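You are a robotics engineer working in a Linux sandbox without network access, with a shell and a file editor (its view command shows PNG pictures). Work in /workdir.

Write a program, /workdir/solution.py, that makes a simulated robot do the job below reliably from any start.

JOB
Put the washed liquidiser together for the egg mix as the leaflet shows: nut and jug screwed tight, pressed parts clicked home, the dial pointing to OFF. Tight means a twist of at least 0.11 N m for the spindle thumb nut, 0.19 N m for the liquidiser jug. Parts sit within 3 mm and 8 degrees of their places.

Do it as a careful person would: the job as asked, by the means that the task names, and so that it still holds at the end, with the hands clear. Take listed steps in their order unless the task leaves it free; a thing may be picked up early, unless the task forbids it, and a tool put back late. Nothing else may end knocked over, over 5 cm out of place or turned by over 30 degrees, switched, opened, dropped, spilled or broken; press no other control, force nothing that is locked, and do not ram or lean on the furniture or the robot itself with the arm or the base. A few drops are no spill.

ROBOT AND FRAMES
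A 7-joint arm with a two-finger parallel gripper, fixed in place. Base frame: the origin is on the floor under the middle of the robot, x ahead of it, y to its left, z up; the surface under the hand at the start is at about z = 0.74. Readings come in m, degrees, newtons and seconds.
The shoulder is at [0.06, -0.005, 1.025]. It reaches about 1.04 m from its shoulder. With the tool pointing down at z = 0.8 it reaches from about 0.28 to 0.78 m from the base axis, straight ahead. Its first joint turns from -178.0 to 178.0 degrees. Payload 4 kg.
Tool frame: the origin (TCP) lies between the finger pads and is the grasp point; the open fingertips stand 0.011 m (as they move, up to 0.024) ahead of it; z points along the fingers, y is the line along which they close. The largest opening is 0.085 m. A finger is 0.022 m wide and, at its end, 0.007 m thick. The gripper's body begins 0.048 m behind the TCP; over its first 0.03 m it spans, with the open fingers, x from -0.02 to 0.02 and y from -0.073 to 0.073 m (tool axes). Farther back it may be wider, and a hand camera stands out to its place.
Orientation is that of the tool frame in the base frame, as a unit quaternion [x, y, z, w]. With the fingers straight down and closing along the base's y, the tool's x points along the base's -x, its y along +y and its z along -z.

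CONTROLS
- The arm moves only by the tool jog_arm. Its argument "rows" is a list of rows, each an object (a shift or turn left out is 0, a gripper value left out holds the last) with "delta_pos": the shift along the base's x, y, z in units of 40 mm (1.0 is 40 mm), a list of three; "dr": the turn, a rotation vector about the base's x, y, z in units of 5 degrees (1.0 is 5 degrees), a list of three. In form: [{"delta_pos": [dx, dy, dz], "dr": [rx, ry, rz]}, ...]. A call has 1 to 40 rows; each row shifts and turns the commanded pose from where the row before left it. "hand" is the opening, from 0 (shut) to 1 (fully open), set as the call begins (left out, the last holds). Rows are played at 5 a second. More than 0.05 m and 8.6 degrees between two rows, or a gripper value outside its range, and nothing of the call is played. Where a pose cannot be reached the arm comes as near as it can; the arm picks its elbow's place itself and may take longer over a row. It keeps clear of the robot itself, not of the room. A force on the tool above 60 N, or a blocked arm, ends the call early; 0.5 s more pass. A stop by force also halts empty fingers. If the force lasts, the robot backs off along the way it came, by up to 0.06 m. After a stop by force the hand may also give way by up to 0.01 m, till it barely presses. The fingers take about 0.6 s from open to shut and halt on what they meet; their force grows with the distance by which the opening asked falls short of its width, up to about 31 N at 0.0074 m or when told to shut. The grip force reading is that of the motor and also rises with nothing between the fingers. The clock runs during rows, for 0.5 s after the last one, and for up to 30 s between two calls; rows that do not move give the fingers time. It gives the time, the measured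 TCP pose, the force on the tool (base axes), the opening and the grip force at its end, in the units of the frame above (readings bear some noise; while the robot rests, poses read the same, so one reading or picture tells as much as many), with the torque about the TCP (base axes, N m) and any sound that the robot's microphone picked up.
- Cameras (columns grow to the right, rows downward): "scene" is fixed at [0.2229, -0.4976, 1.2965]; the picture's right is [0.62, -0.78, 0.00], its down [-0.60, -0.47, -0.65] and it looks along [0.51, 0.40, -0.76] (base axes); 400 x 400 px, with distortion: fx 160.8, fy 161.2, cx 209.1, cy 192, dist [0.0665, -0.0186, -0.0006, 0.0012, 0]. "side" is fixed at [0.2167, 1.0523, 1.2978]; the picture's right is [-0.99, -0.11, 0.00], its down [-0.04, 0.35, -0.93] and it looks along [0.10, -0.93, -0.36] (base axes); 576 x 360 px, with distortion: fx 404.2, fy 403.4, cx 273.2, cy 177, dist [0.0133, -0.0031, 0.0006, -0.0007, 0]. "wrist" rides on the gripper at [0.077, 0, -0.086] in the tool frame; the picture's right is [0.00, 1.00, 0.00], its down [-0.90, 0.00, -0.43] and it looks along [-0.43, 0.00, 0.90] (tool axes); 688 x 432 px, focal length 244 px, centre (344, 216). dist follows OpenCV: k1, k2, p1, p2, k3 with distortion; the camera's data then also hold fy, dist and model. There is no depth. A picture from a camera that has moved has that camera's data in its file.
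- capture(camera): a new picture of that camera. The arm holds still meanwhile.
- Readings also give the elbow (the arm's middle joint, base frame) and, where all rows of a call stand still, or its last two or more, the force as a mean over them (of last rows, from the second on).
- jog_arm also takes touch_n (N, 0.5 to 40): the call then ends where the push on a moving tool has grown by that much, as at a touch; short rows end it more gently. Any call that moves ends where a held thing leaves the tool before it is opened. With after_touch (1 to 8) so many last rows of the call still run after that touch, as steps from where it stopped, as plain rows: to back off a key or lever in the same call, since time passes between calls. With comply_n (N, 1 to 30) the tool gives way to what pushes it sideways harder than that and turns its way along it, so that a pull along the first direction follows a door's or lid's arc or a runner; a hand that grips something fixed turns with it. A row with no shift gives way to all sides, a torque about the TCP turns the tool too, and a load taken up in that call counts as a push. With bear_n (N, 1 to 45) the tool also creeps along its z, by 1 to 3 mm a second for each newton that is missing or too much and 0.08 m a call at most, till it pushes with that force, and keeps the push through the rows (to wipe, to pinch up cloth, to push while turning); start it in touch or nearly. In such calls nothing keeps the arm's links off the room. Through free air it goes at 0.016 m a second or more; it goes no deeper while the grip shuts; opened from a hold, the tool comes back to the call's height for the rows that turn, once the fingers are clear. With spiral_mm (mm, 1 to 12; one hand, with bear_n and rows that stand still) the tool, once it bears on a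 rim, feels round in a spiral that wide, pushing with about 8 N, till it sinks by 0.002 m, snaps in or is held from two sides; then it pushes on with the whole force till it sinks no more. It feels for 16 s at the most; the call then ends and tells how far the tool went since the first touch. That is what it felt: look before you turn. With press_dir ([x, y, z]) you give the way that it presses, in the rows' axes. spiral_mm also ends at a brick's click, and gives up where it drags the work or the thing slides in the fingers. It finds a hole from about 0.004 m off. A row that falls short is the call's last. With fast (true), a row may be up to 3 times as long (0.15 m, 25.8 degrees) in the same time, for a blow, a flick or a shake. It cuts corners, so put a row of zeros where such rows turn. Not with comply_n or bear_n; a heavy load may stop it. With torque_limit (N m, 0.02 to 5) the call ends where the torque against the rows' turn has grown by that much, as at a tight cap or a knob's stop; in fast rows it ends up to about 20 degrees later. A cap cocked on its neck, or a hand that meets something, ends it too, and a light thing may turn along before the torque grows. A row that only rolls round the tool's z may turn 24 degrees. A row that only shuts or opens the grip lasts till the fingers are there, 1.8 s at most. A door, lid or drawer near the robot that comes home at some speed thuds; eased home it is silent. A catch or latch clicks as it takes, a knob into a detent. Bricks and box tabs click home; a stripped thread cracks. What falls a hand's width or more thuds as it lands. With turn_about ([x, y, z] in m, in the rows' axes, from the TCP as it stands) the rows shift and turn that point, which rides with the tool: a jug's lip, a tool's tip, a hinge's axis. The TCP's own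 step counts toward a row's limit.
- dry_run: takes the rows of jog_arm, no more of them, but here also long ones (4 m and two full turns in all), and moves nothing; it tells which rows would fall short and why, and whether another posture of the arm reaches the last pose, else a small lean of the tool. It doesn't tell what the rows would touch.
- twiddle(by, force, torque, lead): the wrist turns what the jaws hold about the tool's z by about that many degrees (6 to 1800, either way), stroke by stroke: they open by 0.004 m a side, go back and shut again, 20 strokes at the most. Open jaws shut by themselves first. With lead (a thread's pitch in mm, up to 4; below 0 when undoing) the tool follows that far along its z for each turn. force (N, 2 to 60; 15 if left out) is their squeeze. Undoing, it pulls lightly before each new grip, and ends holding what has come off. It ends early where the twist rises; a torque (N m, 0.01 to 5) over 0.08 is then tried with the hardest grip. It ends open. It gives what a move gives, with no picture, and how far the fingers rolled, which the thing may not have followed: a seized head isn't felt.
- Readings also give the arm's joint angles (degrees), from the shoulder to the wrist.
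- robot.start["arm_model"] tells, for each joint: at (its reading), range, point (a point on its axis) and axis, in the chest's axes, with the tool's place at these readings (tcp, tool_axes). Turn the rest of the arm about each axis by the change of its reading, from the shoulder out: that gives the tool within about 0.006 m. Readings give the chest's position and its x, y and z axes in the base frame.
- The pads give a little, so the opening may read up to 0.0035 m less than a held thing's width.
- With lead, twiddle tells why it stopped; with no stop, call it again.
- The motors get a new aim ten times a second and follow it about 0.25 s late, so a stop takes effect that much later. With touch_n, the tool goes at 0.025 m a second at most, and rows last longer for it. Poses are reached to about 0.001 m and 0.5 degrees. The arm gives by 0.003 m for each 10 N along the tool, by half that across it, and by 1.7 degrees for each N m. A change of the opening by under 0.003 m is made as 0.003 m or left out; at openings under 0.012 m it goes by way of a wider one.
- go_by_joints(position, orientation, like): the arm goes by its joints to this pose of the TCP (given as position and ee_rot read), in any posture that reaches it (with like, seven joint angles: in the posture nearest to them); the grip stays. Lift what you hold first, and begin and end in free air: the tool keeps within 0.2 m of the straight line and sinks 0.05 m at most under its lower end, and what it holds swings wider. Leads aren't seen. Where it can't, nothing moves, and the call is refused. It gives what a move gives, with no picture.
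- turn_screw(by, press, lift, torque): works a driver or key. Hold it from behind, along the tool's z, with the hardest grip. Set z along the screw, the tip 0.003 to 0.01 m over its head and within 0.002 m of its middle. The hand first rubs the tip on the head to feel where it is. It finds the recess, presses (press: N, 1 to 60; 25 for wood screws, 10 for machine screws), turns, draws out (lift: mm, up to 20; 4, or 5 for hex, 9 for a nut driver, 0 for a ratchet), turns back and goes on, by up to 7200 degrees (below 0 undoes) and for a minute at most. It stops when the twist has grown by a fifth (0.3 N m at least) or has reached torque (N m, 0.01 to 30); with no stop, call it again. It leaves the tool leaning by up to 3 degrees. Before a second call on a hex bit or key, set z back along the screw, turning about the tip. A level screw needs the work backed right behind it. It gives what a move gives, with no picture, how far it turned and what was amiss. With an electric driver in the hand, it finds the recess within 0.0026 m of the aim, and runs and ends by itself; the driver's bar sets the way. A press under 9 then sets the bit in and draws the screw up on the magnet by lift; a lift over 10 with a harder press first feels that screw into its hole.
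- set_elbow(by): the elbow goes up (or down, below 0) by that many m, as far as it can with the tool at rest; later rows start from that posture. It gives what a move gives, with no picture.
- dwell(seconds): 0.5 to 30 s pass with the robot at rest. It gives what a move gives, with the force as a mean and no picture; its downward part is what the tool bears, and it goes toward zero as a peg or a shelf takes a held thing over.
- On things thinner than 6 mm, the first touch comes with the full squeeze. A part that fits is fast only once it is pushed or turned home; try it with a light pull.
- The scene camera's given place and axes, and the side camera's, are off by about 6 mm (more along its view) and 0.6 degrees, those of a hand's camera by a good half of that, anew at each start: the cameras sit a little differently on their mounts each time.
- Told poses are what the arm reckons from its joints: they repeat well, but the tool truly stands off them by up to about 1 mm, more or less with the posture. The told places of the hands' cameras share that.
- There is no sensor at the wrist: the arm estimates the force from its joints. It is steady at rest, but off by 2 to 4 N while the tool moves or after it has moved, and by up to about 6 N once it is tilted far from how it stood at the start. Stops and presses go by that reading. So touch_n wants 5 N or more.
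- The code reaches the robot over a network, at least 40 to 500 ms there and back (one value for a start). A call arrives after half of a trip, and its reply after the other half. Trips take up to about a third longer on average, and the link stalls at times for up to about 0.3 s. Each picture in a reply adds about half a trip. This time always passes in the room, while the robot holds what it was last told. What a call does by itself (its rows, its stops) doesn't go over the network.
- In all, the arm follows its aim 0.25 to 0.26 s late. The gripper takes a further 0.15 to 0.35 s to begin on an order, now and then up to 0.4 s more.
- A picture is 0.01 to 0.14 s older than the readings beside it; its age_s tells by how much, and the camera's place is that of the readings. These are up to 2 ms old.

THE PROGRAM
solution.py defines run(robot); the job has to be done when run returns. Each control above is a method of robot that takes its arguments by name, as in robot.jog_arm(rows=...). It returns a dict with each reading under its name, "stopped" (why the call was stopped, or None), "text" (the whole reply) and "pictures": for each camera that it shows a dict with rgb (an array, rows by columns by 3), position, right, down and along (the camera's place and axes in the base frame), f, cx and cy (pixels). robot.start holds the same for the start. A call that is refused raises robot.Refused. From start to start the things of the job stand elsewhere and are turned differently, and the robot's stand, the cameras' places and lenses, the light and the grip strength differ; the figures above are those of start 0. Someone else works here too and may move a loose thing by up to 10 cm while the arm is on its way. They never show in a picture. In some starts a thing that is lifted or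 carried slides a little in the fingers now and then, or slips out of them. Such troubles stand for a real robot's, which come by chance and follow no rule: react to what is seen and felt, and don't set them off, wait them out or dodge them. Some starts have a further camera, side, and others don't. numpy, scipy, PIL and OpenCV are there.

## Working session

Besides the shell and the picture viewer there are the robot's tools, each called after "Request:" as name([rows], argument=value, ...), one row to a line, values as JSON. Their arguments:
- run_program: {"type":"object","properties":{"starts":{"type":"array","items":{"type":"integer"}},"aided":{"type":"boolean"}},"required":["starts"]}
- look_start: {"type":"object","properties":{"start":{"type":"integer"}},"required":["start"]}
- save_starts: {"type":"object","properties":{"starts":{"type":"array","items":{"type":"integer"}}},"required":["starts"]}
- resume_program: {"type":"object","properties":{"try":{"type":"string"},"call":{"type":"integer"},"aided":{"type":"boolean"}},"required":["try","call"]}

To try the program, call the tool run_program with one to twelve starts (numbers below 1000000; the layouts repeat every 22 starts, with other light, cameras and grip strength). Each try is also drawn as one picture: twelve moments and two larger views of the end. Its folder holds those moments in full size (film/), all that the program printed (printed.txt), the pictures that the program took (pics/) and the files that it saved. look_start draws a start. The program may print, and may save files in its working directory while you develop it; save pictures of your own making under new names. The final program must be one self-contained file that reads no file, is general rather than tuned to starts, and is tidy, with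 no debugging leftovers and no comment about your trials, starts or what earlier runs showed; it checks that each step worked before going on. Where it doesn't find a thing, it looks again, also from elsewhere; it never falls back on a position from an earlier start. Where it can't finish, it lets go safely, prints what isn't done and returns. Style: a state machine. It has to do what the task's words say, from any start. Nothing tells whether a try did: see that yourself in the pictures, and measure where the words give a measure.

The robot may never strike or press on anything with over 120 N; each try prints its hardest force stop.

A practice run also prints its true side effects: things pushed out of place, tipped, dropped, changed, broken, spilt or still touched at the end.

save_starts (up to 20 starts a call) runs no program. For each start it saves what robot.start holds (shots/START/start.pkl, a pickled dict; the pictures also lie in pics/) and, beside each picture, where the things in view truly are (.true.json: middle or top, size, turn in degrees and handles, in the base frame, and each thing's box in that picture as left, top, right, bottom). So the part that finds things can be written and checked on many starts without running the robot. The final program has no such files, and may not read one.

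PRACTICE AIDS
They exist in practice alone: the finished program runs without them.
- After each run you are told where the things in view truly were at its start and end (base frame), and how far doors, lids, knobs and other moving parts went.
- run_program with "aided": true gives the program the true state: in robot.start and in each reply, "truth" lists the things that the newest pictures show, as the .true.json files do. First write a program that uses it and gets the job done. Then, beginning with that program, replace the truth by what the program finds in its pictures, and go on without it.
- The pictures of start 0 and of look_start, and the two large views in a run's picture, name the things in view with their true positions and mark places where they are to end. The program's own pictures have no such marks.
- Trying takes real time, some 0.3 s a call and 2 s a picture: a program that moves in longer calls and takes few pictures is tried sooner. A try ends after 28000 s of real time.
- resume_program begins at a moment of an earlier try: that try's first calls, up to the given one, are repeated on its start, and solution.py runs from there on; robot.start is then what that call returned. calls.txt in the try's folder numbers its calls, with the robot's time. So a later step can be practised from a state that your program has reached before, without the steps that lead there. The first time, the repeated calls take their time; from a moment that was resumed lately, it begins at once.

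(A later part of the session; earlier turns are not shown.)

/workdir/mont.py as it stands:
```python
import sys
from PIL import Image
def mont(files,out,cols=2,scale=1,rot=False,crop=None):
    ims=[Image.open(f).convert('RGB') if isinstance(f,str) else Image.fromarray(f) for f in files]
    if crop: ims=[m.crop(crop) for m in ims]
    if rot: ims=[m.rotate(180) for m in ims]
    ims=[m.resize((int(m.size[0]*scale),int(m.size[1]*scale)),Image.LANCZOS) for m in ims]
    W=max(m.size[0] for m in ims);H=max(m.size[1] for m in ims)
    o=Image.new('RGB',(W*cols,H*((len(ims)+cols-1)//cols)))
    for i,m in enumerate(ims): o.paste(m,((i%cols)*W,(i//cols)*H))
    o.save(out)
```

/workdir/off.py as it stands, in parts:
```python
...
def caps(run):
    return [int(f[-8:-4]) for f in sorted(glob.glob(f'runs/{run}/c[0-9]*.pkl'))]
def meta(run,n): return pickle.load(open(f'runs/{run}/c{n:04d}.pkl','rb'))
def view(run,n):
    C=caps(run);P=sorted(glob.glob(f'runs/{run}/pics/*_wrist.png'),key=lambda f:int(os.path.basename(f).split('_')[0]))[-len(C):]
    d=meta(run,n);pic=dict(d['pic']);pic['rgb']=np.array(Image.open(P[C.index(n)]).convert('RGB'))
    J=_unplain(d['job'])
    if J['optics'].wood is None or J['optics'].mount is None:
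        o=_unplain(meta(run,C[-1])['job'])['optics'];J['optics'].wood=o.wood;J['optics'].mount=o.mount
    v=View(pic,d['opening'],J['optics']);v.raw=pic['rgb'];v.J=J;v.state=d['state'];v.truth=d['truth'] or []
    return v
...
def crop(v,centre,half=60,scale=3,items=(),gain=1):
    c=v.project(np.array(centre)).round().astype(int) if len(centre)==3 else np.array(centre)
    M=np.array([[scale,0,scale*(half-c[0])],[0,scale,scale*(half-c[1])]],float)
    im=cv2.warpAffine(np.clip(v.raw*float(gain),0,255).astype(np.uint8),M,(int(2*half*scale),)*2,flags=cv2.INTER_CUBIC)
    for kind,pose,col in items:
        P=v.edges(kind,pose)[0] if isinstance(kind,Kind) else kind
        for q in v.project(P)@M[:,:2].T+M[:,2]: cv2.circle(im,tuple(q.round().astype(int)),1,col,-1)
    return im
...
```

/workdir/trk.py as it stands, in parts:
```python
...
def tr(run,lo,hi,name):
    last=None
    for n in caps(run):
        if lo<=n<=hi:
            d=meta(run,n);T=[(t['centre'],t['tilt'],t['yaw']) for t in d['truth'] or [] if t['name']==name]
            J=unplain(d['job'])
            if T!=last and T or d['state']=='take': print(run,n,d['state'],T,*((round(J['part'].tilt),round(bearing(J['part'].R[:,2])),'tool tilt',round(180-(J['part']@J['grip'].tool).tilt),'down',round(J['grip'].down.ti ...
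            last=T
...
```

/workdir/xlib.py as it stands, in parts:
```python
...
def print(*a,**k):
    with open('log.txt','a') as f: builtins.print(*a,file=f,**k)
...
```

```bash
cd /workdir && cat trk.py && cat src/dev.py && python -c "
import trk
trk.tr('048_start75',420,640,'star')
" | head -80; ls runs/048_start75 | head -30
```

```text
from off import *
def tr(run,lo,hi,name):
    last=None
    for n in caps(run):
        if lo<=n<=hi:
            d=meta(run,n);T=[(t['centre'],t['tilt'],t['yaw']) for t in d['truth'] or [] if t['name']==name]
            J=unplain(d['job'])
            if T!=last and T or d['state']=='take': print(run,n,d['state'],T,*((round(J['part'].tilt),round(bearing(J['part'].R[:,2])),'tool tilt',round(180-(J['part']@J['grip'].tool).tilt),'down',round(J['grip'].down.tilt),round(J['grip'].width,3)) if d['state']=='take' else ()))
            last=T
if __name__=='__main__':
  tr('027_start13',433,540,'seal ring')
  tr('027_start16',357,420,'seal ring')
  tr('027_start17',850,1000,'filler stopper')
  tr('027_start12',510,700,'egg beater star')


# ======================= development wrapper
import pickle as _pk, time as _time, traceback as _tb
np.set_printoptions(suppress=True, precision=1, linewidth=200)
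def LOG(*a):
    with open('log.txt', 'a') as f: print(*a, file=f)
_KIND = {k.name: k for k in PARTS + (BASE,)}
def true_pose(t):
    k = _KIND[t['name']]; p = Pose([*t['centre'][:2], t['foot_top_z'][0] if k is not BASE else .74]).turned(t['yaw'])
    if k is BASE: p = p @ Pose(.031 * Y)
    if k is JUG: p = p @ Pose(-.018 * X)
    if k is DIAL: p = p.turned(90)
    return p
def _plain(o):
    if isinstance(o, Pose): return ('Pose', o.p, o.R)
    if isinstance(o, Step): return ('Step', STEPS.index(o))
    if isinstance(o, Kind): return ('Kind', o.name)
    if isinstance(o, (Sighting, Grip, Optics, Table)): return ('Obj', type(o).__name__, {k: _plain(v) for k, v in vars(o).items() if k != 'grid'})
    if isinstance(o, dict): return ('Dict', type(o).__name__, [(_plain(k), _plain(v)) for k, v in o.items()])
    if isinstance(o, (list, tuple, set)): return ('Seq', type(o).__name__, [_plain(v) for v in o])
    return o
def _unplain(o):
    if not isinstance(o, tuple): return o
    if o[0] == 'Pose': return Pose(*o[1:])
    if o[0] == 'Step': return STEPS[o[1]]
    if o[0] == 'Kind': return _KIND[o[1]]
    if o[0] == 'Obj':
        c = globals()[o[1]]; x = Table() if c is Table else c.__new__(c); vars(x).update({k: _unplain(v) for k, v in o[2].items()}); return x
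    if o[0] == 'Dict': return eval(o[1])({_unplain(k): _unplain(v) for k, v in o[2]})
    return eval(o[1])(_unplain(v) for v in o[2])
def _state(job): return _plain({k: v for k, v in vars(job).items() if k not in ('robot', 'arm', 'mounts') and not callable(v) and not isinstance(v, View)})
class _Rob:
    def __init__(s, r): s.r = r; s.start = r.start; s.Refused = r.Refused; s.n = 0; s.truth = None; s.state = ''
    def __getattr__(s, name):
        def f(**k):
            s.n += 1
            try: o = getattr(s.r, name)(**k)
            except s.Refused as e: LOG('   REFUSED', s.n, name, {a: b for a, b in k.items() if a != 'rows'}, e); raise
            if name == 'capture':
                s.truth = o.get('truth'); pic = dict(o['pictures'][k['camera']]); pic.pop('rgb')
                _pk.dump(dict(pic=pic, truth=s.truth, opening=s.job.arm.opening, state=s.state, job=_state(s.job)), open(f'c{s.n:04d}.pkl', 'wb'))
            else:
                ex = [l.replace("the force on the tool changed by as much as was asked; the commanded pose now lies on the row's line, as far along as the tool got", 'touch') for l in o['text'].split('\n') if not l.startswith(('chest', 'elbow', 'time', 'position', 'ee_rot', 'force:', 'ft_torque', 'width', 'grip_force', 'joint', 'mean force'))]
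                LOG('     .', s.n, name[:3], {a: round(b, 3) for a, b in k.items() if isinstance(b, (int, float))}, 't', o['time'], o['position'], 'F', o['force'], 'w', o['width'], o['grip_force'], 'j', np.round(o['joint angles']).astype(int).tolist(), *ex)
            return o
        return f
RESUME = None
DROP = 0
CARRY = 0
TIP = 0
DROP_FROM = 0
def run(robot):
    R = _Rob(robot); job = R.job = Job(R); t0 = _time.time()
    al = View.align
    def align(v, kind, pose, *a, **k):
        s = al(v, kind, pose, *a, **k)
        if {x.name for x in _tb.extract_stack()[-3:]} & {'find_jug', 'find_base', 'find_painted'} and _tb.extract_stack()[-2].name != 'calibrate': return s
        T = [t for t in R.truth or [] if t['name'] == kind.name]; e = ''
        if T:
            t = min(T, key=lambda t: np.linalg.norm(true_pose(t).p - s.pose.p)); tp = true_pose(t); ax = turn(Z, bearing(v.tool.R[:, 1]) + 90)
            e = f"err {(s.pose.p - tp.p) @ ax * 1000} yaw {wrap(s.pose.yaw - tp.yaw, kind.period) if kind.period else 0:.1f} tilt {t['tilt']}"
        LOG('   fit', R.n, kind.name.split()[-1], f'{s.score:.2f}', 'shift', ((s.pose.p - pose.p) @ turn(Z, bearing(v.tool.R[:, 1]) + 90) * 1000)[:2], e)
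        return s
    View.align = align
    def hook(name):
        f = getattr(job, name)
        def g():
            R.state = name
            LOG('STATE', name, job.step.kind.name.split()[-1] if job.step else '', 'call', R.n, f'real {_time.time() - t0:.0f} cpu {_time.process_time():.0f}', *([f'touch {1000 * (job.arm.pose.p[2] - job.seated):.1f}'] if name in ('press', 'release', 'screw_nut') else []), *([f'turned {job.turned:.0f}'] if job.step and job.kind in (JUG, NUT) else []))
            _pk.dump(dict(job=_state(job), aim=_plain(job.arm.aim), state=name, n=R.n), open(f'st{R.n:04d}_{name}.pkl', 'wb'))
            if TIP and name == 'choose':
                if job.step: return None
                job.step, job.early = STEPS[12], True
                jug = job.table.likeliest(JUG)[0].pose; a = job.arm.azimuth(jug.p) + np.random.default_rng(int(jug.p[0] * 1e5)).uniform(-TIP, TIP)
                d = turn(Z, a)[:, 0]; job.arm.set_hand(0); LOG('   tipping towards', a)
                t = job.arm.within_reach(Pose(jug.p + 0.11 * d + 0.135 * Z, facing(job.arm.azimuth(jug.p))))
                job.arm.travel(t.moved(-0.1 * d), job.level); job.arm.move(t.moved(-0.02 * d), stride=0.01); job.arm.move(t.moved(0.07 * Z), stride=0.02)
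                return job.locate
            if DROP and name == 'line_up' and STEPS.index(job.step) >= DROP_FROM and not job.counts[job.step, 'injected']:
                job.counts[job.step, 'injected'] = 1
                rng = np.random.default_rng(R.n)
                job.arm.lift(rng.uniform(0, 0.01 if job.kind is JUG else DROP))
                if job.kind.rests and rng.random() < 0.6: job.arm.move(job.arm.aim.turned(rng.uniform(25, 40), job.arm.aim.R[:, 1]))
                job.arm.set_hand(job.grip.approach); LOG('   injected drop'); raise Slipped
            if CARRY and name == 'line_up' and not job.counts[job.step, 'injected']:
                job.counts[job.step, 'injected'] = 1
                rng = np.random.default_rng(int(abs(job.arm.aim.p[0]) * 1e7))
                if rng.random() < (CARRY if STEPS.index(job.step) > 6 else CARRY / 2):
                    tools = job.ways_to_seat(job.step, job.grip); goal = tools[job.seat_cost(job.step, tools, job.grip).argmin()]
                    u = float(np.clip(rng.uniform(-0.3, 1.3), 0, 1))
                    if u == 0: job.arm.move(job.arm.raised(job.arm.aim, rng.uniform(job.arm.aim.p[2], job.level)))
                    else: job.arm.travel(job.arm.raised(goal.moved((1 - u) * (job.arm.aim.p - goal.p)), job.level), job.level)
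                    job.arm.set_hand(job.grip.approach); LOG('   injected drop', round(u, 2), 'from seat', round(span(job.arm.aim.p - goal.p), 3)); raise Slipped
            return f()
        setattr(job, name, g)
    for n in STATE_NAMES: hook(n)
    if RESUME:
        import base64, zlib
        d = min((_pk.loads(zlib.decompress(base64.b64decode(r))) for r in RESUME), key=lambda d: span(_unplain(d['aim']).p - job.arm.pose.p)); vars(job).update(_unplain(d['job'])); job.arm.aim = _unplain(d['aim']); R.n = d['n']; job.begin = getattr(job, d['state'])
    try: job.run()
    except Exception: LOG('CRASH', _tb.format_exc()); print('CRASH')
    LOG('END', len(job.fitted), job.trouble, f'real {_time.time() - t0:.0f}')
048_start75 451 take [] 180 20 tool tilt 30 down 95 0.04
048_start75 489 take [] 180 20 tool tilt 35 down 90 0.04
048_start75 522 take [] 180 40 tool tilt 35 down 90 0.039
048_start75 560 take [] 180 50 tool tilt 35 down 90 0.039
048_start75 598 take [] 180 10 tool tilt 35 down 90 0.039
048_start75 636 take [] 180 40 tool tilt 35 down 90 0.036
c0005.pkl
c0007.pkl
c0009.pkl
c0011.pkl
c0013.pkl
c0015.pkl
c0017.pkl
c0019.pkl
c0021.pkl
c0023.pkl
c0028.pkl
c0030.pkl
c0032.pkl
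c0034.pkl
c0036.pkl
c0038.pkl
c0043.pkl
c0050.pkl
c0057.pkl
c0066.pkl
c0071.pkl
c0078.pkl
c0085.pkl
c0095.pkl
c0100.pkl
c0107.pkl
c0114.pkl
c0124.pkl
c0129.pkl
c0136.pkl
```

```bash
cd /workdir && cat src/3_arm.py && cat off.py
```

```text
# ---------------------------------------------------------------------------- the arm

class Slipped(Exception):
    """The part has left the fingers."""


class Blocked(Exception):
    """A move did not get where it should."""


def screwed(pose, axis, angle, pitch):
    """A pose turned clockwise and down round an upright axis."""
    return Pose(axis - angle / 360 * pitch * Z).turned(-angle) @ Pose(-axis) @ pose


class Arm:
    """Moves the tool to absolute poses, and keeps track of the pose it was last told."""
    UPPER_ARM, FOREARM, HAND = 0.4208, 0.3143, 0.3095
    REACH = (0.27, 0.724)  # from the shoulder to the wrist
    SWING_RADIUS = 0.6

    def __init__(self, robot):
        self.robot, self.reading = robot, robot.start
        first, second = robot.start['arm_model']['point'][:2]
        self.shoulder = np.add(robot.start['chest position'], (first[0], first[1], second[2]))
        self.aim = self.pose
        self.clicked = False

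    @property
    def pose(self):
        return Pose(self.reading['position'], Rotation.from_quat(self.reading['ee_rot']).as_matrix())

    @property
    def opening(self):
        return self.reading['width']

    def azimuth(self, point):
        return bearing(point - self.shoulder)

    def distance(self, point):
        return span(point - self.shoulder)

    def place(self, azimuth, distance, height):
        return self.shoulder * FLAT + (distance * cos(azimuth), distance * sin(azimuth), height)

    def wrist(self, pose):
        return pose @ (-self.HAND * Z)

    def roll(self, pose):
        """Nearly the angle of the last joint."""
        return wrap(bearing(pose.R[:, 1]) + 90 - self.azimuth(self.wrist(pose)))

    def elbow(self, pose):
        azimuth, upper = self.posture(pose)[:2]
        return self.shoulder + turn(Z, azimuth) @ (sin(upper), 0, cos(upper)) * self.UPPER_ARM

    def stretches_to(self, pose):
        """Whether the elbow and the wrist's bend allow a pose."""
        wrist = self.wrist(pose)
        return (self.REACH[0] < np.linalg.norm(wrist - self.shoulder) < self.REACH[1]
                and (wrist - self.elbow(pose)) @ pose.R[:, 2] > self.FOREARM * cos(115))

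    def reaches(self, pose):
        return self.stretches_to(pose) and abs(self.roll(pose)) < 152

    def posture(self, pose):
        """Rough joint angles for a pose, with the elbow straight up."""
        wrist = self.wrist(pose) - self.shoulder
        bend = np.degrees(np.arccos(np.clip((wrist @ wrist - self.UPPER_ARM ** 2 - self.FOREARM ** 2)
                                            / (2 * self.UPPER_ARM * self.FOREARM), -1, 1)))
        upper = np.degrees(np.arctan2(span(wrist), wrist[2])
                           - np.arctan2(self.FOREARM * sin(bend), self.UPPER_ARM + self.FOREARM * cos(bend)))
        fingers = pose.R[:, 2] @ turn(Z, bearing(wrist))
        pitch = np.degrees(np.arctan2(fingers[0], fingers[2])) % 360
        return [float(angle) for angle in (bearing(wrist), upper, 0, bend, 0, pitch - upper - bend, self.roll(pose))]

    def forearm_points(self, pose):
        """Points on the underside of the forearm."""
        middle = line(self.wrist(pose), self.elbow(pose), 8)[0] - 0.05 * Z
        across = turn(Z, self.azimuth(middle[0]))[:, 1]
        return np.vstack([middle + side * across for side in (-0.04, 0, 0.04)])

    def call(self, control, **arguments):
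        """Runs a control, and gives the reason why it stopped early, if it did."""
        self.reading = getattr(self.robot, control)(**arguments)
        text, stopped = self.reading['text'], self.reading['stopped'] or ''
        self.clicked |= 'snap' in text or 'click' in text
        if 'commanded pose is now the measured' in text or 'out of reach' in text:
            self.aim = self.pose
        if 'left the tool' in text:
            raise Slipped
        return stopped

    def move(self, *poses, stride=0.04, **options):
        """Goes through the poses in straight lines. Gives True if a guard in the options ended it."""
        origin, rows = self.aim, []
        for pose in poses:
            shift, spin = pose.p - self.aim.p, rotation_vector(pose.R @ self.aim.R.T)
            count = int(max(np.linalg.norm(shift) / stride, np.linalg.norm(spin) / 7)) + 1
            rows += [{'delta_pos': (shift / count / 0.04).tolist(), 'dr': (spin / count / 5).tolist()}] * count
            self.aim = pose
        for first in range(0, len(rows), 40):
            stopped = self.call('jog_arm', rows=rows[first:first + 40], **options)
            if stopped:
                way = poses[-1].p - origin.p
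                if "row's line" in self.reading['text']:
                    self.aim = origin.moved(way * ((self.pose.p - origin.p) @ way) / (way @ way))
                else:
                    self.aim = self.pose
                if 'asked' in stopped:
                    return True
                raise Blocked(stopped)
            if 'out of reach' in self.reading['text'] and np.linalg.norm(self.pose.p - poses[-1].p) > 0.02:
                raise Blocked('a pose is out of reach')
        return False

    def lift(self, height, **options):
        return self.move(self.aim.moved(height * Z), **options)

    def touch_down(self, depth, force=5):
        """Lowers the tool by up to depth. Gives True if it touched something."""
        return self.lift(-depth, stride=0.004, touch_n=force)

    def relax(self):
        """Takes the push off the tool."""
        self.lift(self.pose.p[2] - self.aim.p[2], stride=0.008)

    def screw(self, axis, angle, stride, pitch, torque):
        """Turns the tool clockwise and down round an upright axis. Gives True if the torque ended it."""
        count = int(np.ceil(angle / stride))
        row = {'delta_pos': [0, 0, -angle / count / 360 * pitch / 0.04], 'dr': [0, 0, -angle / count / 5]}
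        pivot = (axis - self.aim.p) * FLAT
        self.aim = screwed(self.aim, axis, angle, pitch)
        stopped = self.call('jog_arm', rows=[row] * count, turn_about=pivot.tolist(), torque_limit=torque)
        if stopped and 'asked' not in stopped:
            raise Blocked(stopped)
        return bool(stopped)

    def set_hand(self, opening):
        self.call('jog_arm', rows=[{}, {}], hand=min(float(opening) / WIDE_OPEN, 1.0))

    def swing(self, pose):
        stopped = self.call('go_by_joints', position=pose.p.tolist(), like=self.posture(pose),
                            orientation=Rotation.from_matrix(pose.R).as_quat().tolist())
        self.aim = self.pose if stopped else pose
        if stopped:
            raise Blocked(stopped)

    def within_reach(self, pose):
        """The pose with the fingers tilted from or to the robot as far as it takes to reach it."""
        axis = -turn(Z, self.azimuth(pose.p))[:, 1]
        tilted = (pose.turned(tilt, axis) for tilt in sorted(range(-60, 80, 2), key=abs))
        return next(filter(self.stretches_to, tilted), pose)

    def raised(self, pose, level):
        return self.within_reach(pose.moved(max(level - pose.p[2], 0) * Z))

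    def travel(self, goal, level):
        """Rises to a level, draws in, swings round by the joints, reaches out and comes down gently.
        Gives True if the tool touched something on the way down."""
        radius = min(self.distance(self.aim.p), self.distance(goal.p), self.SWING_RADIUS)

        def way_up(pose):
            high = self.raised(pose, level)
            drawn_in = self.place(self.azimuth(pose.p), max(radius, 0.4), high.p[2])
            return high, self.within_reach(Pose(drawn_in, facing(bearing(pose.R[:, 1]) + 90)))

        high, drawn_in = way_up(self.aim)
        self.move(high, high, drawn_in)
        high, drawn_in = way_up(goal)
        self.swing(drawn_in)
        self.move(high)
        return self.move(goal, touch_n=12)

import glob,pickle,time,sys,os,re
_s=open('src/dev.py').read()
exec(''.join(open(f).read() for f in sorted(glob.glob('src/[1-9]*.py')))+_s[:_s.index('class _Rob')])
from PIL import Image
from mont import mont
np.set_printoptions(suppress=True,precision=3,linewidth=200)
def caps(run):
    return [int(f[-8:-4]) for f in sorted(glob.glob(f'runs/{run}/c[0-9]*.pkl'))]
def meta(run,n): return pickle.load(open(f'runs/{run}/c{n:04d}.pkl','rb'))
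def view(run,n):
    C=caps(run);P=sorted(glob.glob(f'runs/{run}/pics/*_wrist.png'),key=lambda f:int(os.path.basename(f).split('_')[0]))[-len(C):]
    d=meta(run,n);pic=dict(d['pic']);pic['rgb']=np.array(Image.open(P[C.index(n)]).convert('RGB'))
    J=_unplain(d['job'])
    if J['optics'].wood is None or J['optics'].mount is None:
        o=_unplain(meta(run,C[-1])['job'])['optics'];J['optics'].wood=o.wood;J['optics'].mount=o.mount
    v=View(pic,d['opening'],J['optics']);v.raw=pic['rgb'];v.J=J;v.state=d['state'];v.truth=d['truth'] or []
    return v
def truth(v,kind,near=None):
    T=[true_pose(t) for t in v.truth if t['name']==kind.name]
    near=v.tool.p if near is None else near
    return min(T,key=lambda p:np.linalg.norm(p.p-near)) if T else None
def crop(v,centre,half=60,scale=3,items=(),gain=1):
    c=v.project(np.array(centre)).round().astype(int) if len(centre)==3 else np.array(centre)
    M=np.array([[scale,0,scale*(half-c[0])],[0,scale,scale*(half-c[1])]],float)
    im=cv2.warpAffine(np.clip(v.raw*float(gain),0,255).astype(np.uint8),M,(int(2*half*scale),)*2,flags=cv2.INTER_CUBIC)
    for kind,pose,col in items:
        P=v.edges(kind,pose)[0] if isinstance(kind,Kind) else kind
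        for q in v.project(P)@M[:,:2].T+M[:,2]: cv2.circle(im,tuple(q.round().astype(int)),1,col,-1)
    return im
unplain=_unplain
def job_of(v):
    j=Job.__new__(Job);vars(j).update(v.J)
    class R: start=pickle.load(open('shots/10/start.pkl','rb'))
    j.arm=Arm(R);return j
```

```bash
cd /workdir && python - <<'E'
from off import *
run='048_start75'
print([ (n,meta(run,n)['state']) for n in caps(run) if 420<n<570])
d=meta(run,451); print(d['truth'])
E
awk '/call 407/,/call 530/' runs/048_start75/log.txt | cut -c1-220 | grep -v "^     \. " | head -60; cat mont.py
```

```text
[(434, 'locate'), (439, 'inspect'), (444, 'inspect'), (451, 'take'), (467, 'locate'), (472, 'locate'), (477, 'inspect'), (482, 'inspect'), (489, 'take'), (505, 'locate'), (510, 'inspect'), (515, 'inspect'), (522, 'take'), (538, 'locate'), (543, 'locate'), (548, 'inspect'), (553, 'inspect'), (560, 'take')]
[{'name': 'liquidiser base', 'centre': [0.437, -0.549, 0.798], 'size': [0.132, 0.194, 0.116], 'yaw': -45.0, 'tilt': 0, 'foot_top_z': [0.74, 0.856]}, {'name': 'jug collar', 'centre': [0.459, -0.527, 0.863], 'size': [0.108, 0.072, 0.05], 'yaw': 136.0, 'tilt': 0, 'foot_top_z': [0.838, 0.888]}, {'name': 'seal ring', 'centre': [0.46, -0.527, 0.847], 'size': [0.058, 0.058, 0.008], 'yaw': -36.0, 'tilt': 180, 'foot_top_z': [0.843, 0.851]}, {'name': 'frothing disc', 'centre': [0.46, -0.527, 0.857], 'size': [0.04, 0.04, 0.013], 'yaw': 101.0, 'tilt': 0, 'foot_top_z': [0.85, 0.863]}, {'name': 'egg beater star', 'centre': [0.501, -0.45, 0.747], 'size': [0.04, 0.036, 0.013], 'yaw': 81.0, 'tilt': 180, 'foot_top_z': [0.74, 0.753]}, {'name': 'spindle thumb nut', 'centre': [0.542, -0.397, 0.748], 'size': [0.02, 0.02, 0.017], 'yaw': 9.0, 'tilt': 0, 'foot_top_z': [0.74, 0.757]}, {'name': 'liquidiser jug', 'centre':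 [0.17, -0.74, 0.806], 'size': [0.134, 0.098, 0.132], 'yaw': -34.0, 'tilt': 0, 'foot_top_z': [0.74, 0.872]}, {'name': 'jug lid', 'centre': [0.022, -0.826, 0.754], 'size': [0.102, 0.102, 0.028], 'yaw': 156.0, 'tilt': 0, 'foot_top_z': [0.74, 0.768]}, {'name': 'filler stopper', 'centre': [0.388, -0.404, 0.752], 'size': [0.034, 0.034, 0.025], 'yaw': 161.0, 'tilt': 0, 'foot_top_z': [0.74, 0.765]}, {'name': 'speed dial', 'centre': [0.376, -0.583, 0.793], 'size': [0.032, 0.032, 0.018], 'yaw': -46.0, 'tilt': 0, 'foot_top_z': [0.784, 0.802]}, {'name': 'leaflet', 'centre': [0.761, -0.567, 0.873], 'size': [0.42, 0.193, 0.265], 'yaw': -133.0, 'tilt': 0, 'foot_top_z': [0.74, 1.005]}]
STATE choose disc call 407 real 870 cpu 166
STATE locate star call 407 real 870 cpu 166
   fit 412 star 0.26 shift [0. 0.] err [ 0.9 -0.8  0. ] yaw 1.2 tilt 0
STATE approach star call 412 real 885 cpu 172
STATE take star call 418 real 910 cpu 176
   fit 419 star 0.21 shift [-0.4  0.2] err [ 0.5 -0.6  0. ] yaw 0.7 tilt 0
STATE line_up star call 421 real 914 cpu 177
   injected drop 0.56 from seat 0.094
STATE lost star call 426 real 922 cpu 177
STATE back_off star call 426 real 922 cpu 177
STATE locate star call 427 real 922 cpu 177
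STATE inspect star call 434 real 936 cpu 184
   fit 444 star 0.08 shift [0.4 0.4] err [-0.5  0.3  0. ] yaw -21.0 tilt 180
   fit 444 star 0.09 shift [ 0.7 -0.2] err [ 0.7 -1.   0. ] yaw -21.0 tilt 180
   fit 444 star 0.09 shift [0.1 0.4] err [-0.8  0.3  0. ] yaw -11.0 tilt 180
   fit 444 star 0.11 shift [ 0.4 -0.1] err [ 0.5 -1.   0. ] yaw -11.0 tilt 180
   fit 444 star 0.11 shift [-0.1  0.7] err [-1.   0.7  0. ] yaw -1.0 tilt 180
   fit 444 star 0.12 shift [-2.2  0.6] err [-2.1 -0.3  0. ] yaw -1.0 tilt 180
   fit 444 star 0.10 shift [0.  0.4] err [-0.9  0.3  0. ] yaw 9.0 tilt 180
   fit 444 star 0.12 shift [-0.1 -0.1] err [-0.  -0.9  0. ] yaw 9.0 tilt 180
   fit 444 star 0.07 shift [0.2 0.5] err [-0.6  0.4  0. ] yaw 19.0 tilt 180
   fit 444 star 0.09 shift [ 0.3 -0.1] err [ 0.4 -0.9  0. ] yaw 19.0 tilt 180
   fit 444 star 0.08 shift [0.2 0.4] err [-0.7  0.3  0. ] yaw 29.0 tilt 180
   fit 444 star 0.09 shift [ 0.8 -0.2] err [ 0.8 -1.1  0. ] yaw 29.0 tilt 180
   fit 444 star 0.07 shift [-6.5  6.1] err [-6.5  9.2 14.8] yaw -21.0 tilt 180
   fit 444 star 0.05 shift [ 6.  -0.8] err [ 2.9 -0.8 14.8] yaw -21.0 tilt 180
   fit 444 star 0.07 shift [-6.3  6.3] err [-6.8  9.5 14.8] yaw -11.0 tilt 180
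   fit 444 star 0.06 shift [ 5.2 -0.4] err [ 2.  -1.  14.8] yaw -11.0 tilt 180
   fit 444 star 0.07 shift [ 2.2 -2.4] err [ 1.   0.8 14.8] yaw -1.0 tilt 180
   fit 444 star 0.08 shift [6.2 0.4] err [ 3.  -0.8 14.8] yaw -1.0 tilt 180
   fit 444 star 0.07 shift [ 1.4 -2.2] err [-0.3  0.9 14.8] yaw 9.0 tilt 180
   fit 444 star 0.06 shift [5.3 0.4] err [ 2.2 -1.3 14.8] yaw 9.0 tilt 180
   fit 444 star 0.06 shift [-5.5  7.6] err [-7.8 10.5 14.8] yaw 19.0 tilt 180
   fit 444 star 0.05 shift [-3.5 -5.8] err [-6.4 -8.1 14.8] yaw 19.0 tilt 180
   fit 444 star 0.07 shift [-4.4  7.4] err [-7.2 10.1 14.8] yaw 29.0 tilt 180
   fit 444 star 0.06 shift [-6.4 -3.5] err [-9.  -6.3 14.8] yaw 29.0 tilt 180
   fit 444 star 0.06 shift [-4.7  7.7] err [-7.9  9.9 14.8] yaw -21.0 tilt 180
   fit 444 star 0.08 shift [4.3 3.3] err [ 2.   0.1 14.8] yaw -21.0 tilt 180
   fit 444 star 0.06 shift [-7.9 -2.5] err [-11.5  -0.7  14.8] yaw -11.0 tilt 180
   fit 444 star 0.08 shift [3.4 2.6] err [ 1.6 -0.9 14.8] yaw -11.0 tilt 180
   fit 444 star 0.06 shift [-8.  -2.3] err [-11.8  -1.   14.8] yaw -1.0 tilt 180
   fit 444 star 0.10 shift [3.4 2.5] err [ 2.1 -1.3 14.8] yaw -1.0 tilt 180
   fit 444 star 0.07 shift [ 5.4 -1.5] err [ 1.4 -0.7 14.8] yaw 9.0 tilt 180
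   fit 444 star 0.09 shift [2.7 3.1] err [ 2.  -0.9 14.8] yaw 9.0 tilt 180
   fit 444 star 0.08 shift [ 5.3 -0.3] err [ 1.2 -0.1 14.8] yaw 19.0 tilt 180
   fit 444 star 0.07 shift [2.2 4.2] err [ 2.   0.1 14.8] yaw 19.0 tilt 180
   fit 444 star 0.07 shift [-5.6 -0.5] err [-9.7 -0.9 14.8] yaw 29.0 tilt 180
   fit 444 star 0.07 shift [1.4 3.1] err [ 1.8 -1.  14.8] yaw 29.0 tilt 180
   fit 444 star 0.07 shift [5.  1.3] err [ 0.9  0.4 14.8] yaw -21.0 tilt 180
   fit 444 star 0.09 shift [0.9 2.7] err [ 1.8 -1.4 14.8] yaw -21.0 tilt 180
   fit 444 star 0.08 shift [5.1 1.4] err [ 1.3 -0.1 14.8] yaw -11.0 tilt 180
   fit 444 star 0.11 shift [0.4 2.2] err [ 1.9 -1.6 14.8] yaw -11.0 tilt 180
   fit 444 star 0.06 shift [4.9 1.7] err [ 1.3 -0.2 14.8] yaw -1.0 tilt 180
   fit 444 star 0.11 shift [-0.2  1.7] err [ 1.8 -1.9 14.8] yaw -1.0 tilt 180
   fit 444 star 0.06 shift [3.7 2.3] err [ 0.6 -0.1 14.8] yaw 9.0 tilt 180
   fit 444 star 0.07 shift [-0.9  2.2] err [ 1.5 -1.  14.8] yaw 9.0 tilt 180
   fit 444 star 0.05 shift [2.8 2.4] err [ 0.  -0.4 14.8] yaw 19.0 tilt 180
   fit 444 star 0.05 shift [-1.2  1.8] err [ 1.5 -0.9 14.8] yaw 19.0 tilt 180
   fit 444 star 0.05 shift [2.5 3. ] err [ 0.3 -0.1 14.8] yaw 29.0 tilt 180
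   fit 444 star 0.06 shift [-2.1  0.1] err [ 1.  -2.2 14.8] yaw 29.0 tilt 180
import sys
from PIL import Image
def mont(files,out,cols=2,scale=1,rot=False,crop=None):
    ims=[Image.open(f).convert('RGB') if isinstance(f,str) else Image.fromarray(f) for f in files]
    if crop: ims=[m.crop(crop) for m in ims]
    if rot: ims=[m.rotate(180) for m in ims]
    ims=[m.resize((int(m.size[0]*scale),int(m.size[1]*scale)),Image.LANCZOS) for m in ims]
    W=max(m.size[0] for m in ims);H=max(m.size[1] for m in ims)
    o=Image.new('RGB',(W*cols,H*((len(ims)+cols-1)//cols)))
    for i,m in enumerate(ims): o.paste(m,((i%cols)*W,(i//cols)*H))
    o.save(out)
```

```bash
cd /workdir && python - <<'E'
import trk
trk.tr('048_start75',420,930,'egg beater star')
trk.tr('048_start81',590,1150,'egg beater star')
trk.tr('048_start81',473,575,'frothing disc')
E
grep -E "^     \. (45[0-9]|46[0-4]) " runs/048_start75/log.txt | cut -c1-200
```

```text
048_start75 434 locate [([0.501, -0.45, 0.747], 180, 81.0)]
048_start75 451 take [([0.501, -0.45, 0.747], 180, 81.0)] 180 20 tool tilt 30 down 95 0.04
048_start75 467 locate [([0.505, -0.276, 0.747], 180, 22.0)]
048_start75 489 take [([0.505, -0.276, 0.747], 180, 22.0)] 180 20 tool tilt 35 down 90 0.04
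048_start75 505 locate [([0.543, -0.274, 0.747], 180, 40.0)]
048_start75 522 take [([0.543, -0.274, 0.747], 180, 40.0)] 180 40 tool tilt 35 down 90 0.039
048_start75 538 locate [([0.568, -0.247, 0.747], 180, 51.0)]
048_start75 560 take [([0.568, -0.247, 0.747], 180, 51.0)] 180 50 tool tilt 35 down 90 0.039
048_start75 576 locate [([0.565, -0.23, 0.747], 180, 13.0)]
048_start75 598 take [([0.565, -0.23, 0.747], 180, 13.0)] 180 10 tool tilt 35 down 90 0.039
048_start75 614 locate [([0.604, -0.204, 0.747], 180, 39.0)]
048_start75 636 take [([0.604, -0.204, 0.747], 180, 39.0)] 180 40 tool tilt 35 down 90 0.036
048_start75 652 locate [([0.64, -0.187, 0.747], 180, 157.0)]
048_start75 674 take [([0.64, -0.187, 0.747], 180, 157.0)] 180 40 tool tilt 35 down 90 0.039
048_start75 690 locate [([0.612, -0.211, 0.747], 180, -2.0)]
048_start75 712 take [([0.612, -0.211, 0.747], 180, -2.0)] 180 0 tool tilt 35 down 90 0.039
048_start75 728 locate [([0.64, -0.177, 0.747], 180, -42.0)]
048_start75 750 take [([0.64, -0.177, 0.747], 180, -42.0)] 180 20 tool tilt 35 down 90 0.04
048_start75 766 locate [([0.621, -0.2, 0.747], 180, -179.0)]
048_start75 788 take [([0.621, -0.2, 0.747], 180, -179.0)] 180 0 tool tilt 35 down 90 0.039
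048_start75 804 locate [([0.589, -0.173, 0.747], 180, -174.0)]
048_start75 821 take [([0.589, -0.173, 0.747], 180, -174.0)] 180 10 tool tilt 35 down 90 0.039
048_start75 837 locate [([0.558, -0.202, 0.747], 180, 100.0)]
048_start75 854 take [([0.558, -0.202, 0.747], 180, 100.0)] 180 40 tool tilt 35 down 90 0.04
048_start75 870 locate [([0.596, -0.185, 0.747], 180, 121.0)]
048_start75 892 take [([0.596, -0.185, 0.747], 180, 121.0)] 180 0 tool tilt 35 down 90 0.04
048_start75 908 locate [([0.636, -0.156, 0.747], 180, 133.0)]
048_start81 602 locate [([0.461, -0.379, 0.747], 180, 63.0)]
048_start81 629 take [([0.461, -0.379, 0.747], 180, 63.0)] 180 0 tool tilt 35 down 90 0.039
048_start81 645 locate [([0.481, -0.282, 0.747], 180, 71.0)]
048_start81 667 take [([0.481, -0.282, 0.747], 180, 71.0)] 180 10 tool tilt 35 down 90 0.039
048_start81 683 locate [([0.523, -0.287, 0.747], 180, 106.0)]
048_start81 705 take [([0.523, -0.287, 0.747], 180, 106.0)] 180 50 tool tilt 35 down 90 0.039
048_start81 721 locate [([0.524, -0.291, 0.747], 180, 124.0)]
048_start81 743 take [([0.524, -0.291, 0.747], 180, 124.0)] 180 0 tool tilt 35 down 90 0.039
048_start81 759 locate [([0.527, -0.261, 0.747], 180, -161.0)]
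048_start81 781 take [([0.527, -0.261, 0.747], 180, -161.0)] 180 20 tool tilt 35 down 90 0.039
048_start81 797 locate [([0.513, -0.277, 0.747], 180, 142.0)]
048_start81 819 take [([0.513, -0.277, 0.747], 180, 142.0)] 180 20 tool tilt 35 down 90 0.039
048_start81 835 locate [([0.548, -0.27, 0.747], 180, 179.0)]
048_start81 857 take [([0.548, -0.27, 0.747], 180, 179.0)] 180 0 tool tilt 35 down 90 0.039
048_start81 873 locate [([0.584, -0.241, 0.747], 180, -114.0)]
048_start81 895 take [([0.584, -0.241, 0.747], 180, -114.0)] 180 10 tool tilt 35 down 90 0.04
048_start81 911 locate [([0.59, -0.286, 0.747], 180, -107.0)]
048_start81 933 take [([0.59, -0.286, 0.747], 180, -107.0)] 180 10 tool tilt 35 down 90 0.039
048_start81 949 locate [([0.752, -0.473, 0.747], 180, -144.0)]
048_start81 997 take [([0.752, -0.473, 0.747], 180, -144.0)] 180 40 tool tilt 35 down 90 0.036
048_start81 1013 locate [([0.604, -0.269, 0.747], 180, 158.0)]
048_start81 1035 take [([0.604, -0.269, 0.747], 180, 158.0)] 180 40 tool tilt 35 down 90 0.036
048_start81 1051 locate [([0.592, -0.291, 0.747], 180, 39.0)]
048_start81 1073 take [([0.592, -0.291, 0.747], 180, 39.0)] 180 40 tool tilt 35 down 90 0.039
048_start81 1089 locate [([0.556, -0.279, 0.747], 180, 74.0)]
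048_start81 1111 take [([0.556, -0.279, 0.747], 180, 74.0)] 180 10 tool tilt 35 down 90 0.04
048_start81 1127 locate [([0.524, -0.262, 0.747], 180, 100.0)]
048_start81 473 check [([0.48, -0.201, 0.746], 0, 144.0)]
048_start81 485 take [([0.48, -0.201, 0.746], 0, 144.0)] 0 0 tool tilt 0 down 0 0.015
048_start81 496 locate [([0.52, -0.19, 0.749], 138, 61.0)]
048_start81 528 take [([0.52, -0.19, 0.749], 138, 61.0)] 140 -150 tool tilt 35 down 50 0.039
048_start81 544 locate [([0.51, -0.238, 0.746], 0, -85.0)]
048_start81 561 take [([0.51, -0.238, 0.746], 0, -85.0)] 0 0 tool tilt 0 down 0 0.015
048_start81 568 line_up [([0.456, -0.532, 0.901], 0, -137.0)]
048_start81 575 check [([0.455, -0.532, 0.857], 0, -137.0)]
     . 450 jog {'touch_n': 7} t 972.9 [0.5069, -0.4439, 0.766] F [-0.4, 0.0, 2.9] w 0.0584 0.2 j [-26, 64, 12, 61, 21, 62, 70]
     . 452 jog {'hand': 0.0} t 975.6 [0.507, -0.444, 0.7664] F [-0.3, -0.1, 2.8] w 0.0399 32.9 j [-26, 64, 12, 61, 21, 62, 70]
     . 453 jog {} t 976.8 [0.5073, -0.4437, 0.7967] F [-0.4, 0.5, -0.7] w 0.0399 33.9 j [-26, 61, 12, 61, 21, 65, 72]
     . 454 jog {} t 984.6 [0.4049, -0.3418, 0.9458] F [0.6, -0.7, -0.5] w 0.0399 33.9 j [-46, 29, -1, 87, 1, 64, 94]
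     . 455 go_ {} t 988.4 [0.4561, -0.2798, 0.946] F [-1.7, -1.1, 1.5] w 0.0399 33.5 j [-34, 29, 1, 87, 0, 64, 36]
     . 456 jog {} t 990.9 [0.4558, -0.2802, 0.9471] F [1.8, 0.3, 1.1] w 0.0399 34.0 j [-110, 51, -74, 128, -48, -4, 110]
     . 457 jog {'touch_n': 12} t 997.6 [0.4565, -0.2796, 0.7943] F [0.6, 0.2, 1.7] w 0.0399 33.0 j [-106, 82, -67, 130, -26, -25, 114]
     . 458 jog {'touch_n': 5} t 999.8 [0.4567, -0.2798, 0.7752] F [-1.2, -1.5, 3.3] w 0.0399 33.2 j [-106, 85, -65, 129, -24, -26, 114] stopped in row 8: touch
     . 459 jog {'hand': 0.682} t 1001.2 [0.4567, -0.2797, 0.7752] F [-0.9, -1.4, 2.4] w 0.0581 0.1 j [-106, 85, -65, 129, -24, -26, 114]
     . 460 jog {} t 1002.5 [0.4194, -0.2801, 0.8008] F [0.4, -0.8, 0.4] w 0.0581 0.0 j [-112, 80, -65, 133, -24, -21, 113]
     . 461 jog {} t 1004.1 [0.4196, -0.2796, 0.9394] F [0.2, -0.8, 1.1] w 0.0581 0.1 j [-117, 52, -74, 131, -38, -1, 104]
     . 462 jog {'hand': 1.0} t 1005.8 [0.4196, -0.28, 0.9395] F [0.3, -2.0, 0.8] w 0.0851 0.1 j [-117, 51, -74, 131, -38, -1, 104]
     . 463 jog {} t 1008.7 [0.4146, -0.2762, 0.9398] F [1.0, -1.4, 0.5] w 0.0851 0.0 j [-42, 25, -6, 95, 3, 60, 35]
     . 464 go_ {} t 1011.3 [0.4331, -0.2508, 0.9401] F [-1.3, -1.5, 0.2] w 0.0851 0.1 j [-34, 25, 0, 95, 0, 60, 0]
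```

```bash
cd /workdir && python - <<'E'
import trk
from off import *
trk.tr('048_start78',385,480,'drive gear')
print([ (n,meta('048_start78',n)['state']) for n in caps('048_start78') if 400<n<445])
print([ (n,meta('048_start86',n)['state']) for n in caps('048_start86') if 270<n<312])
for n in (280,285,290): 
    if n in caps('048_start86'): print([(t['name'],t['centre'],t['tilt'],t['yaw']) for t in meta('048_start86',n)['truth'] if t['name'] in('rubber buffer','liquidiser base')])
ims=[]
for run,ns,name in (('048_start78',(417,422,427),'drive gear'),('048_start86',(285,290,295),'rubber buffer')):
    for n in ns:
        if n not in caps(run): continue
        v=view(run,n); ims.append(crop(v,v.J['base'].p+0.09*Z,90,2.2))
mont(ims,'v.png',3)
E
awk '/STATE search_base gear call 412/,/call 440/' runs/048_start78/log.txt | grep -v "   fit" | cut -c1-200
```

```text
048_start78 385 check [([0.49, 0.133, 0.746], 0, -25.0)]
048_start78 397 take [([0.49, 0.133, 0.746], 0, -25.0)] 0 0 tool tilt 0 down 0 0.022
048_start78 412 locate [([0.533, -0.059, 0.831], 180, 129.0)]
[(412, 'locate'), (417, 'search_base'), (422, 'inspect'), (427, 'inspect'), (440, 'locate')]
[(280, 'locate'), (285, 'search_base'), (290, 'inspect'), (295, 'inspect'), (300, 'search_base'), (305, 'inspect'), (310, 'inspect')]
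[('liquidiser base', [0.472, 0.004, 0.798], 0, -164.0), ('rubber buffer', [0.509, -0.042, 0.832], 0, 73.0), ('rubber buffer', [0.441, -0.037, 0.853], 51, -149.0), ('rubber buffer', [0.497, 0.002, 0.832], 0, 173.0), ('rubber buffer', [0.452, -0.01, 0.832], 0, 11.0)]
[('liquidiser base', [0.472, 0.004, 0.798], 0, -164.0), ('rubber buffer', [0.509, -0.042, 0.832], 0, 73.0), ('rubber buffer', [0.441, -0.037, 0.853], 51, -149.0), ('rubber buffer', [0.497, 0.002, 0.832], 0, 173.0), ('rubber buffer', [0.452, -0.01, 0.832], 0, 11.0)]
[('liquidiser base', [0.472, 0.004, 0.798], 0, -164.0), ('rubber buffer', [0.509, -0.042, 0.832], 0, 73.0), ('rubber buffer', [0.441, -0.037, 0.853], 51, -149.0), ('rubber buffer', [0.497, 0.002, 0.832], 0, 173.0), ('rubber buffer', [0.452, -0.01, 0.832], 0, 11.0)]
STATE search_base gear call 412 real 931 cpu 162
     . 413 jog {} t 1092.7 [0.468, -0.0437, 0.9408] F [-0.1, -1.0, 0.1] w 0.0851 0.0 j [-5, 20, 2, 103, -1, 57, 1]
     . 414 go_ {} t 1093.9 [0.4646, -0.0692, 0.9394] F [-0.2, 0.4, -0.4] w 0.0851 0.1 j [-10, 20, 0, 103, 0, 57, 0]
     . 415 jog {} t 1095.2 [0.4752, -0.0706, 0.9399] F [0.2, 0.5, -1.1] w 0.0851 0.1 j [-10, 14, 0, 114, -1, 38, 1]
     . 416 jog {'touch_n': 12} t 1096.2 [0.4753, -0.0704, 0.94] F [0.3, 0.4, -1.1] w 0.0851 0.0 j [-10, 14, 0, 114, -1, 38, 1]
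STATE inspect gear call 417 real 937 cpu 163
     . 418 jog {} t 1099.6 [0.4744, -0.07, 0.9407] F [-0.4, -2.2, -0.1] w 0.0851 0.0 j [-10, 21, 1, 101, 0, 58, 1]
     . 419 go_ {} t 1101.7 [0.4789, -0.0457, 0.9408] F [-0.8, -0.5, -1.0] w 0.0851 0.0 j [-7, 22, -1, 100, 0, 58, 21]
     . 420 jog {} t 1102.9 [0.5574, -0.0541, 0.9399] F [-0.7, 0.0, -0.6] w 0.0851 0.0 j [-6, 31, 0, 84, 0, 65, 21]
     . 421 jog {'touch_n': 12} t 1106.6 [0.5572, -0.0541, 0.871] F [0.1, -0.4, 0.8] w 0.0851 0.0 j [-7, 36, 0, 90, 0, 54, 21]
     . 423 jog {} t 1108.9 [0.544, -0.0529, 0.9398] F [0.4, -1.4, -0.1] w 0.0851 0.0 j [-7, 29, 0, 87, 0, 63, 21]
     . 424 go_ {} t 1114.2 [0.5391, -0.0853, 0.9403] F [-0.2, -0.2, 0.0] w 0.0851 0.1 j [-9, 29, 2, 88, -1, 63, -64]
     . 425 jog {} t 1115.3 [0.5391, -0.0853, 0.9403] F [-0.1, -0.1, 0.0] w 0.0851 0.2 j [-9, 29, 2, 88, -1, 63, -64]
     . 426 jog {'touch_n': 12} t 1118.9 [0.5389, -0.0846, 0.8714] F [0.1, -0.9, -0.9] w 0.0851 0.1 j [-9, 34, 2, 93, -1, 52, -64]
STATE approach gear call 427 real 955 cpu 165
     . 428 jog {'hand': 0.461} t 1128.2 [0.5389, -0.0846, 0.8714] F [0.0, -0.9, -0.8] w 0.0392 0.0 j [-9, 34, 2, 93, -1, 52, -64]
     . 429 jog {} t 1129.8 [0.5217, -0.0822, 0.9399] F [0.2, 0.4, -0.7] w 0.0392 0.1 j [-9, 27, 2, 92, -1, 61, -64]
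     . 430 go_ {} t 1140.4 [0.5261, -0.05, 0.9399] F [0.5, -1.4, -0.5] w 0.0392 0.0 j [-7, 27, -1, 92, 0, 61, 126]
     . 431 jog {} t 1142.4 [0.5265, -0.0495, 0.9397] F [-0.6, -0.8, -2.0] w 0.0392 0.0 j [34, 24, 25, 112, 37, 41, 81]
     . 432 jog {'touch_n': 12} t 1145.8 [0.5261, -0.0499, 0.8756] F [0.5, 0.3, -1.7] w 0.0392 0.1 j [34, 32, 27, 116, 41, 30, 72]
     . 433 jog {'touch_n': 7} t 1147.3 [0.5266, -0.0506, 0.8714] F [-0.8, -0.5, -1.6] w 0.0396 0.0 j [34, 32, 27, 116, 42, 30, 72] stopped in row 3: touch
STATE locate gear call 433 real 988 cpu 170
     . 434 jog {} t 1148.7 [0.5263, -0.0497, 0.9404] F [-1.1, 0.4, -1.1] w 0.0392 0.0 j [32, 24, 23, 112, 38, 41, 80]
     . 435 jog {'hand': 1.0} t 1150.6 [0.5263, -0.0496, 0.9401] F [-1.2, 0.5, -1.1] w 0.0848 0.1 j [32, 24, 23, 112, 38, 41, 80]
     . 436 jog {} t 1152.8 [0.4793, -0.0442, 0.9398] F [-0.6, -1.4, -0.6] w 0.0848 0.1 j [-2, 22, 6, 101, -2, 58, 129]
     . 437 go_ {} t 1160.3 [0.4782, -0.0532, 0.9399] F [-1.3, -1.0, -0.7] w 0.0848 0.0 j [-6, 22, 2, 100, -1, 58, 1]
     . 438 jog {} t 1161.6 [0.4791, -0.0531, 0.9403] F [-0.5, -0.3, -1.7] w 0.0848 0.0 j [-6, 14, 1, 114, -1, 39, 1]
     . 439 jog {'touch_n': 12} t 1162.7 [0.4788, -0.0532, 0.9401] F [-0.3, -0.3, -1.7] w 0.0848 0.0 j [-6, 14, 1, 114, -1, 39, 1]
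STATE search_base gear call 440 real 1003 cpu 176
```

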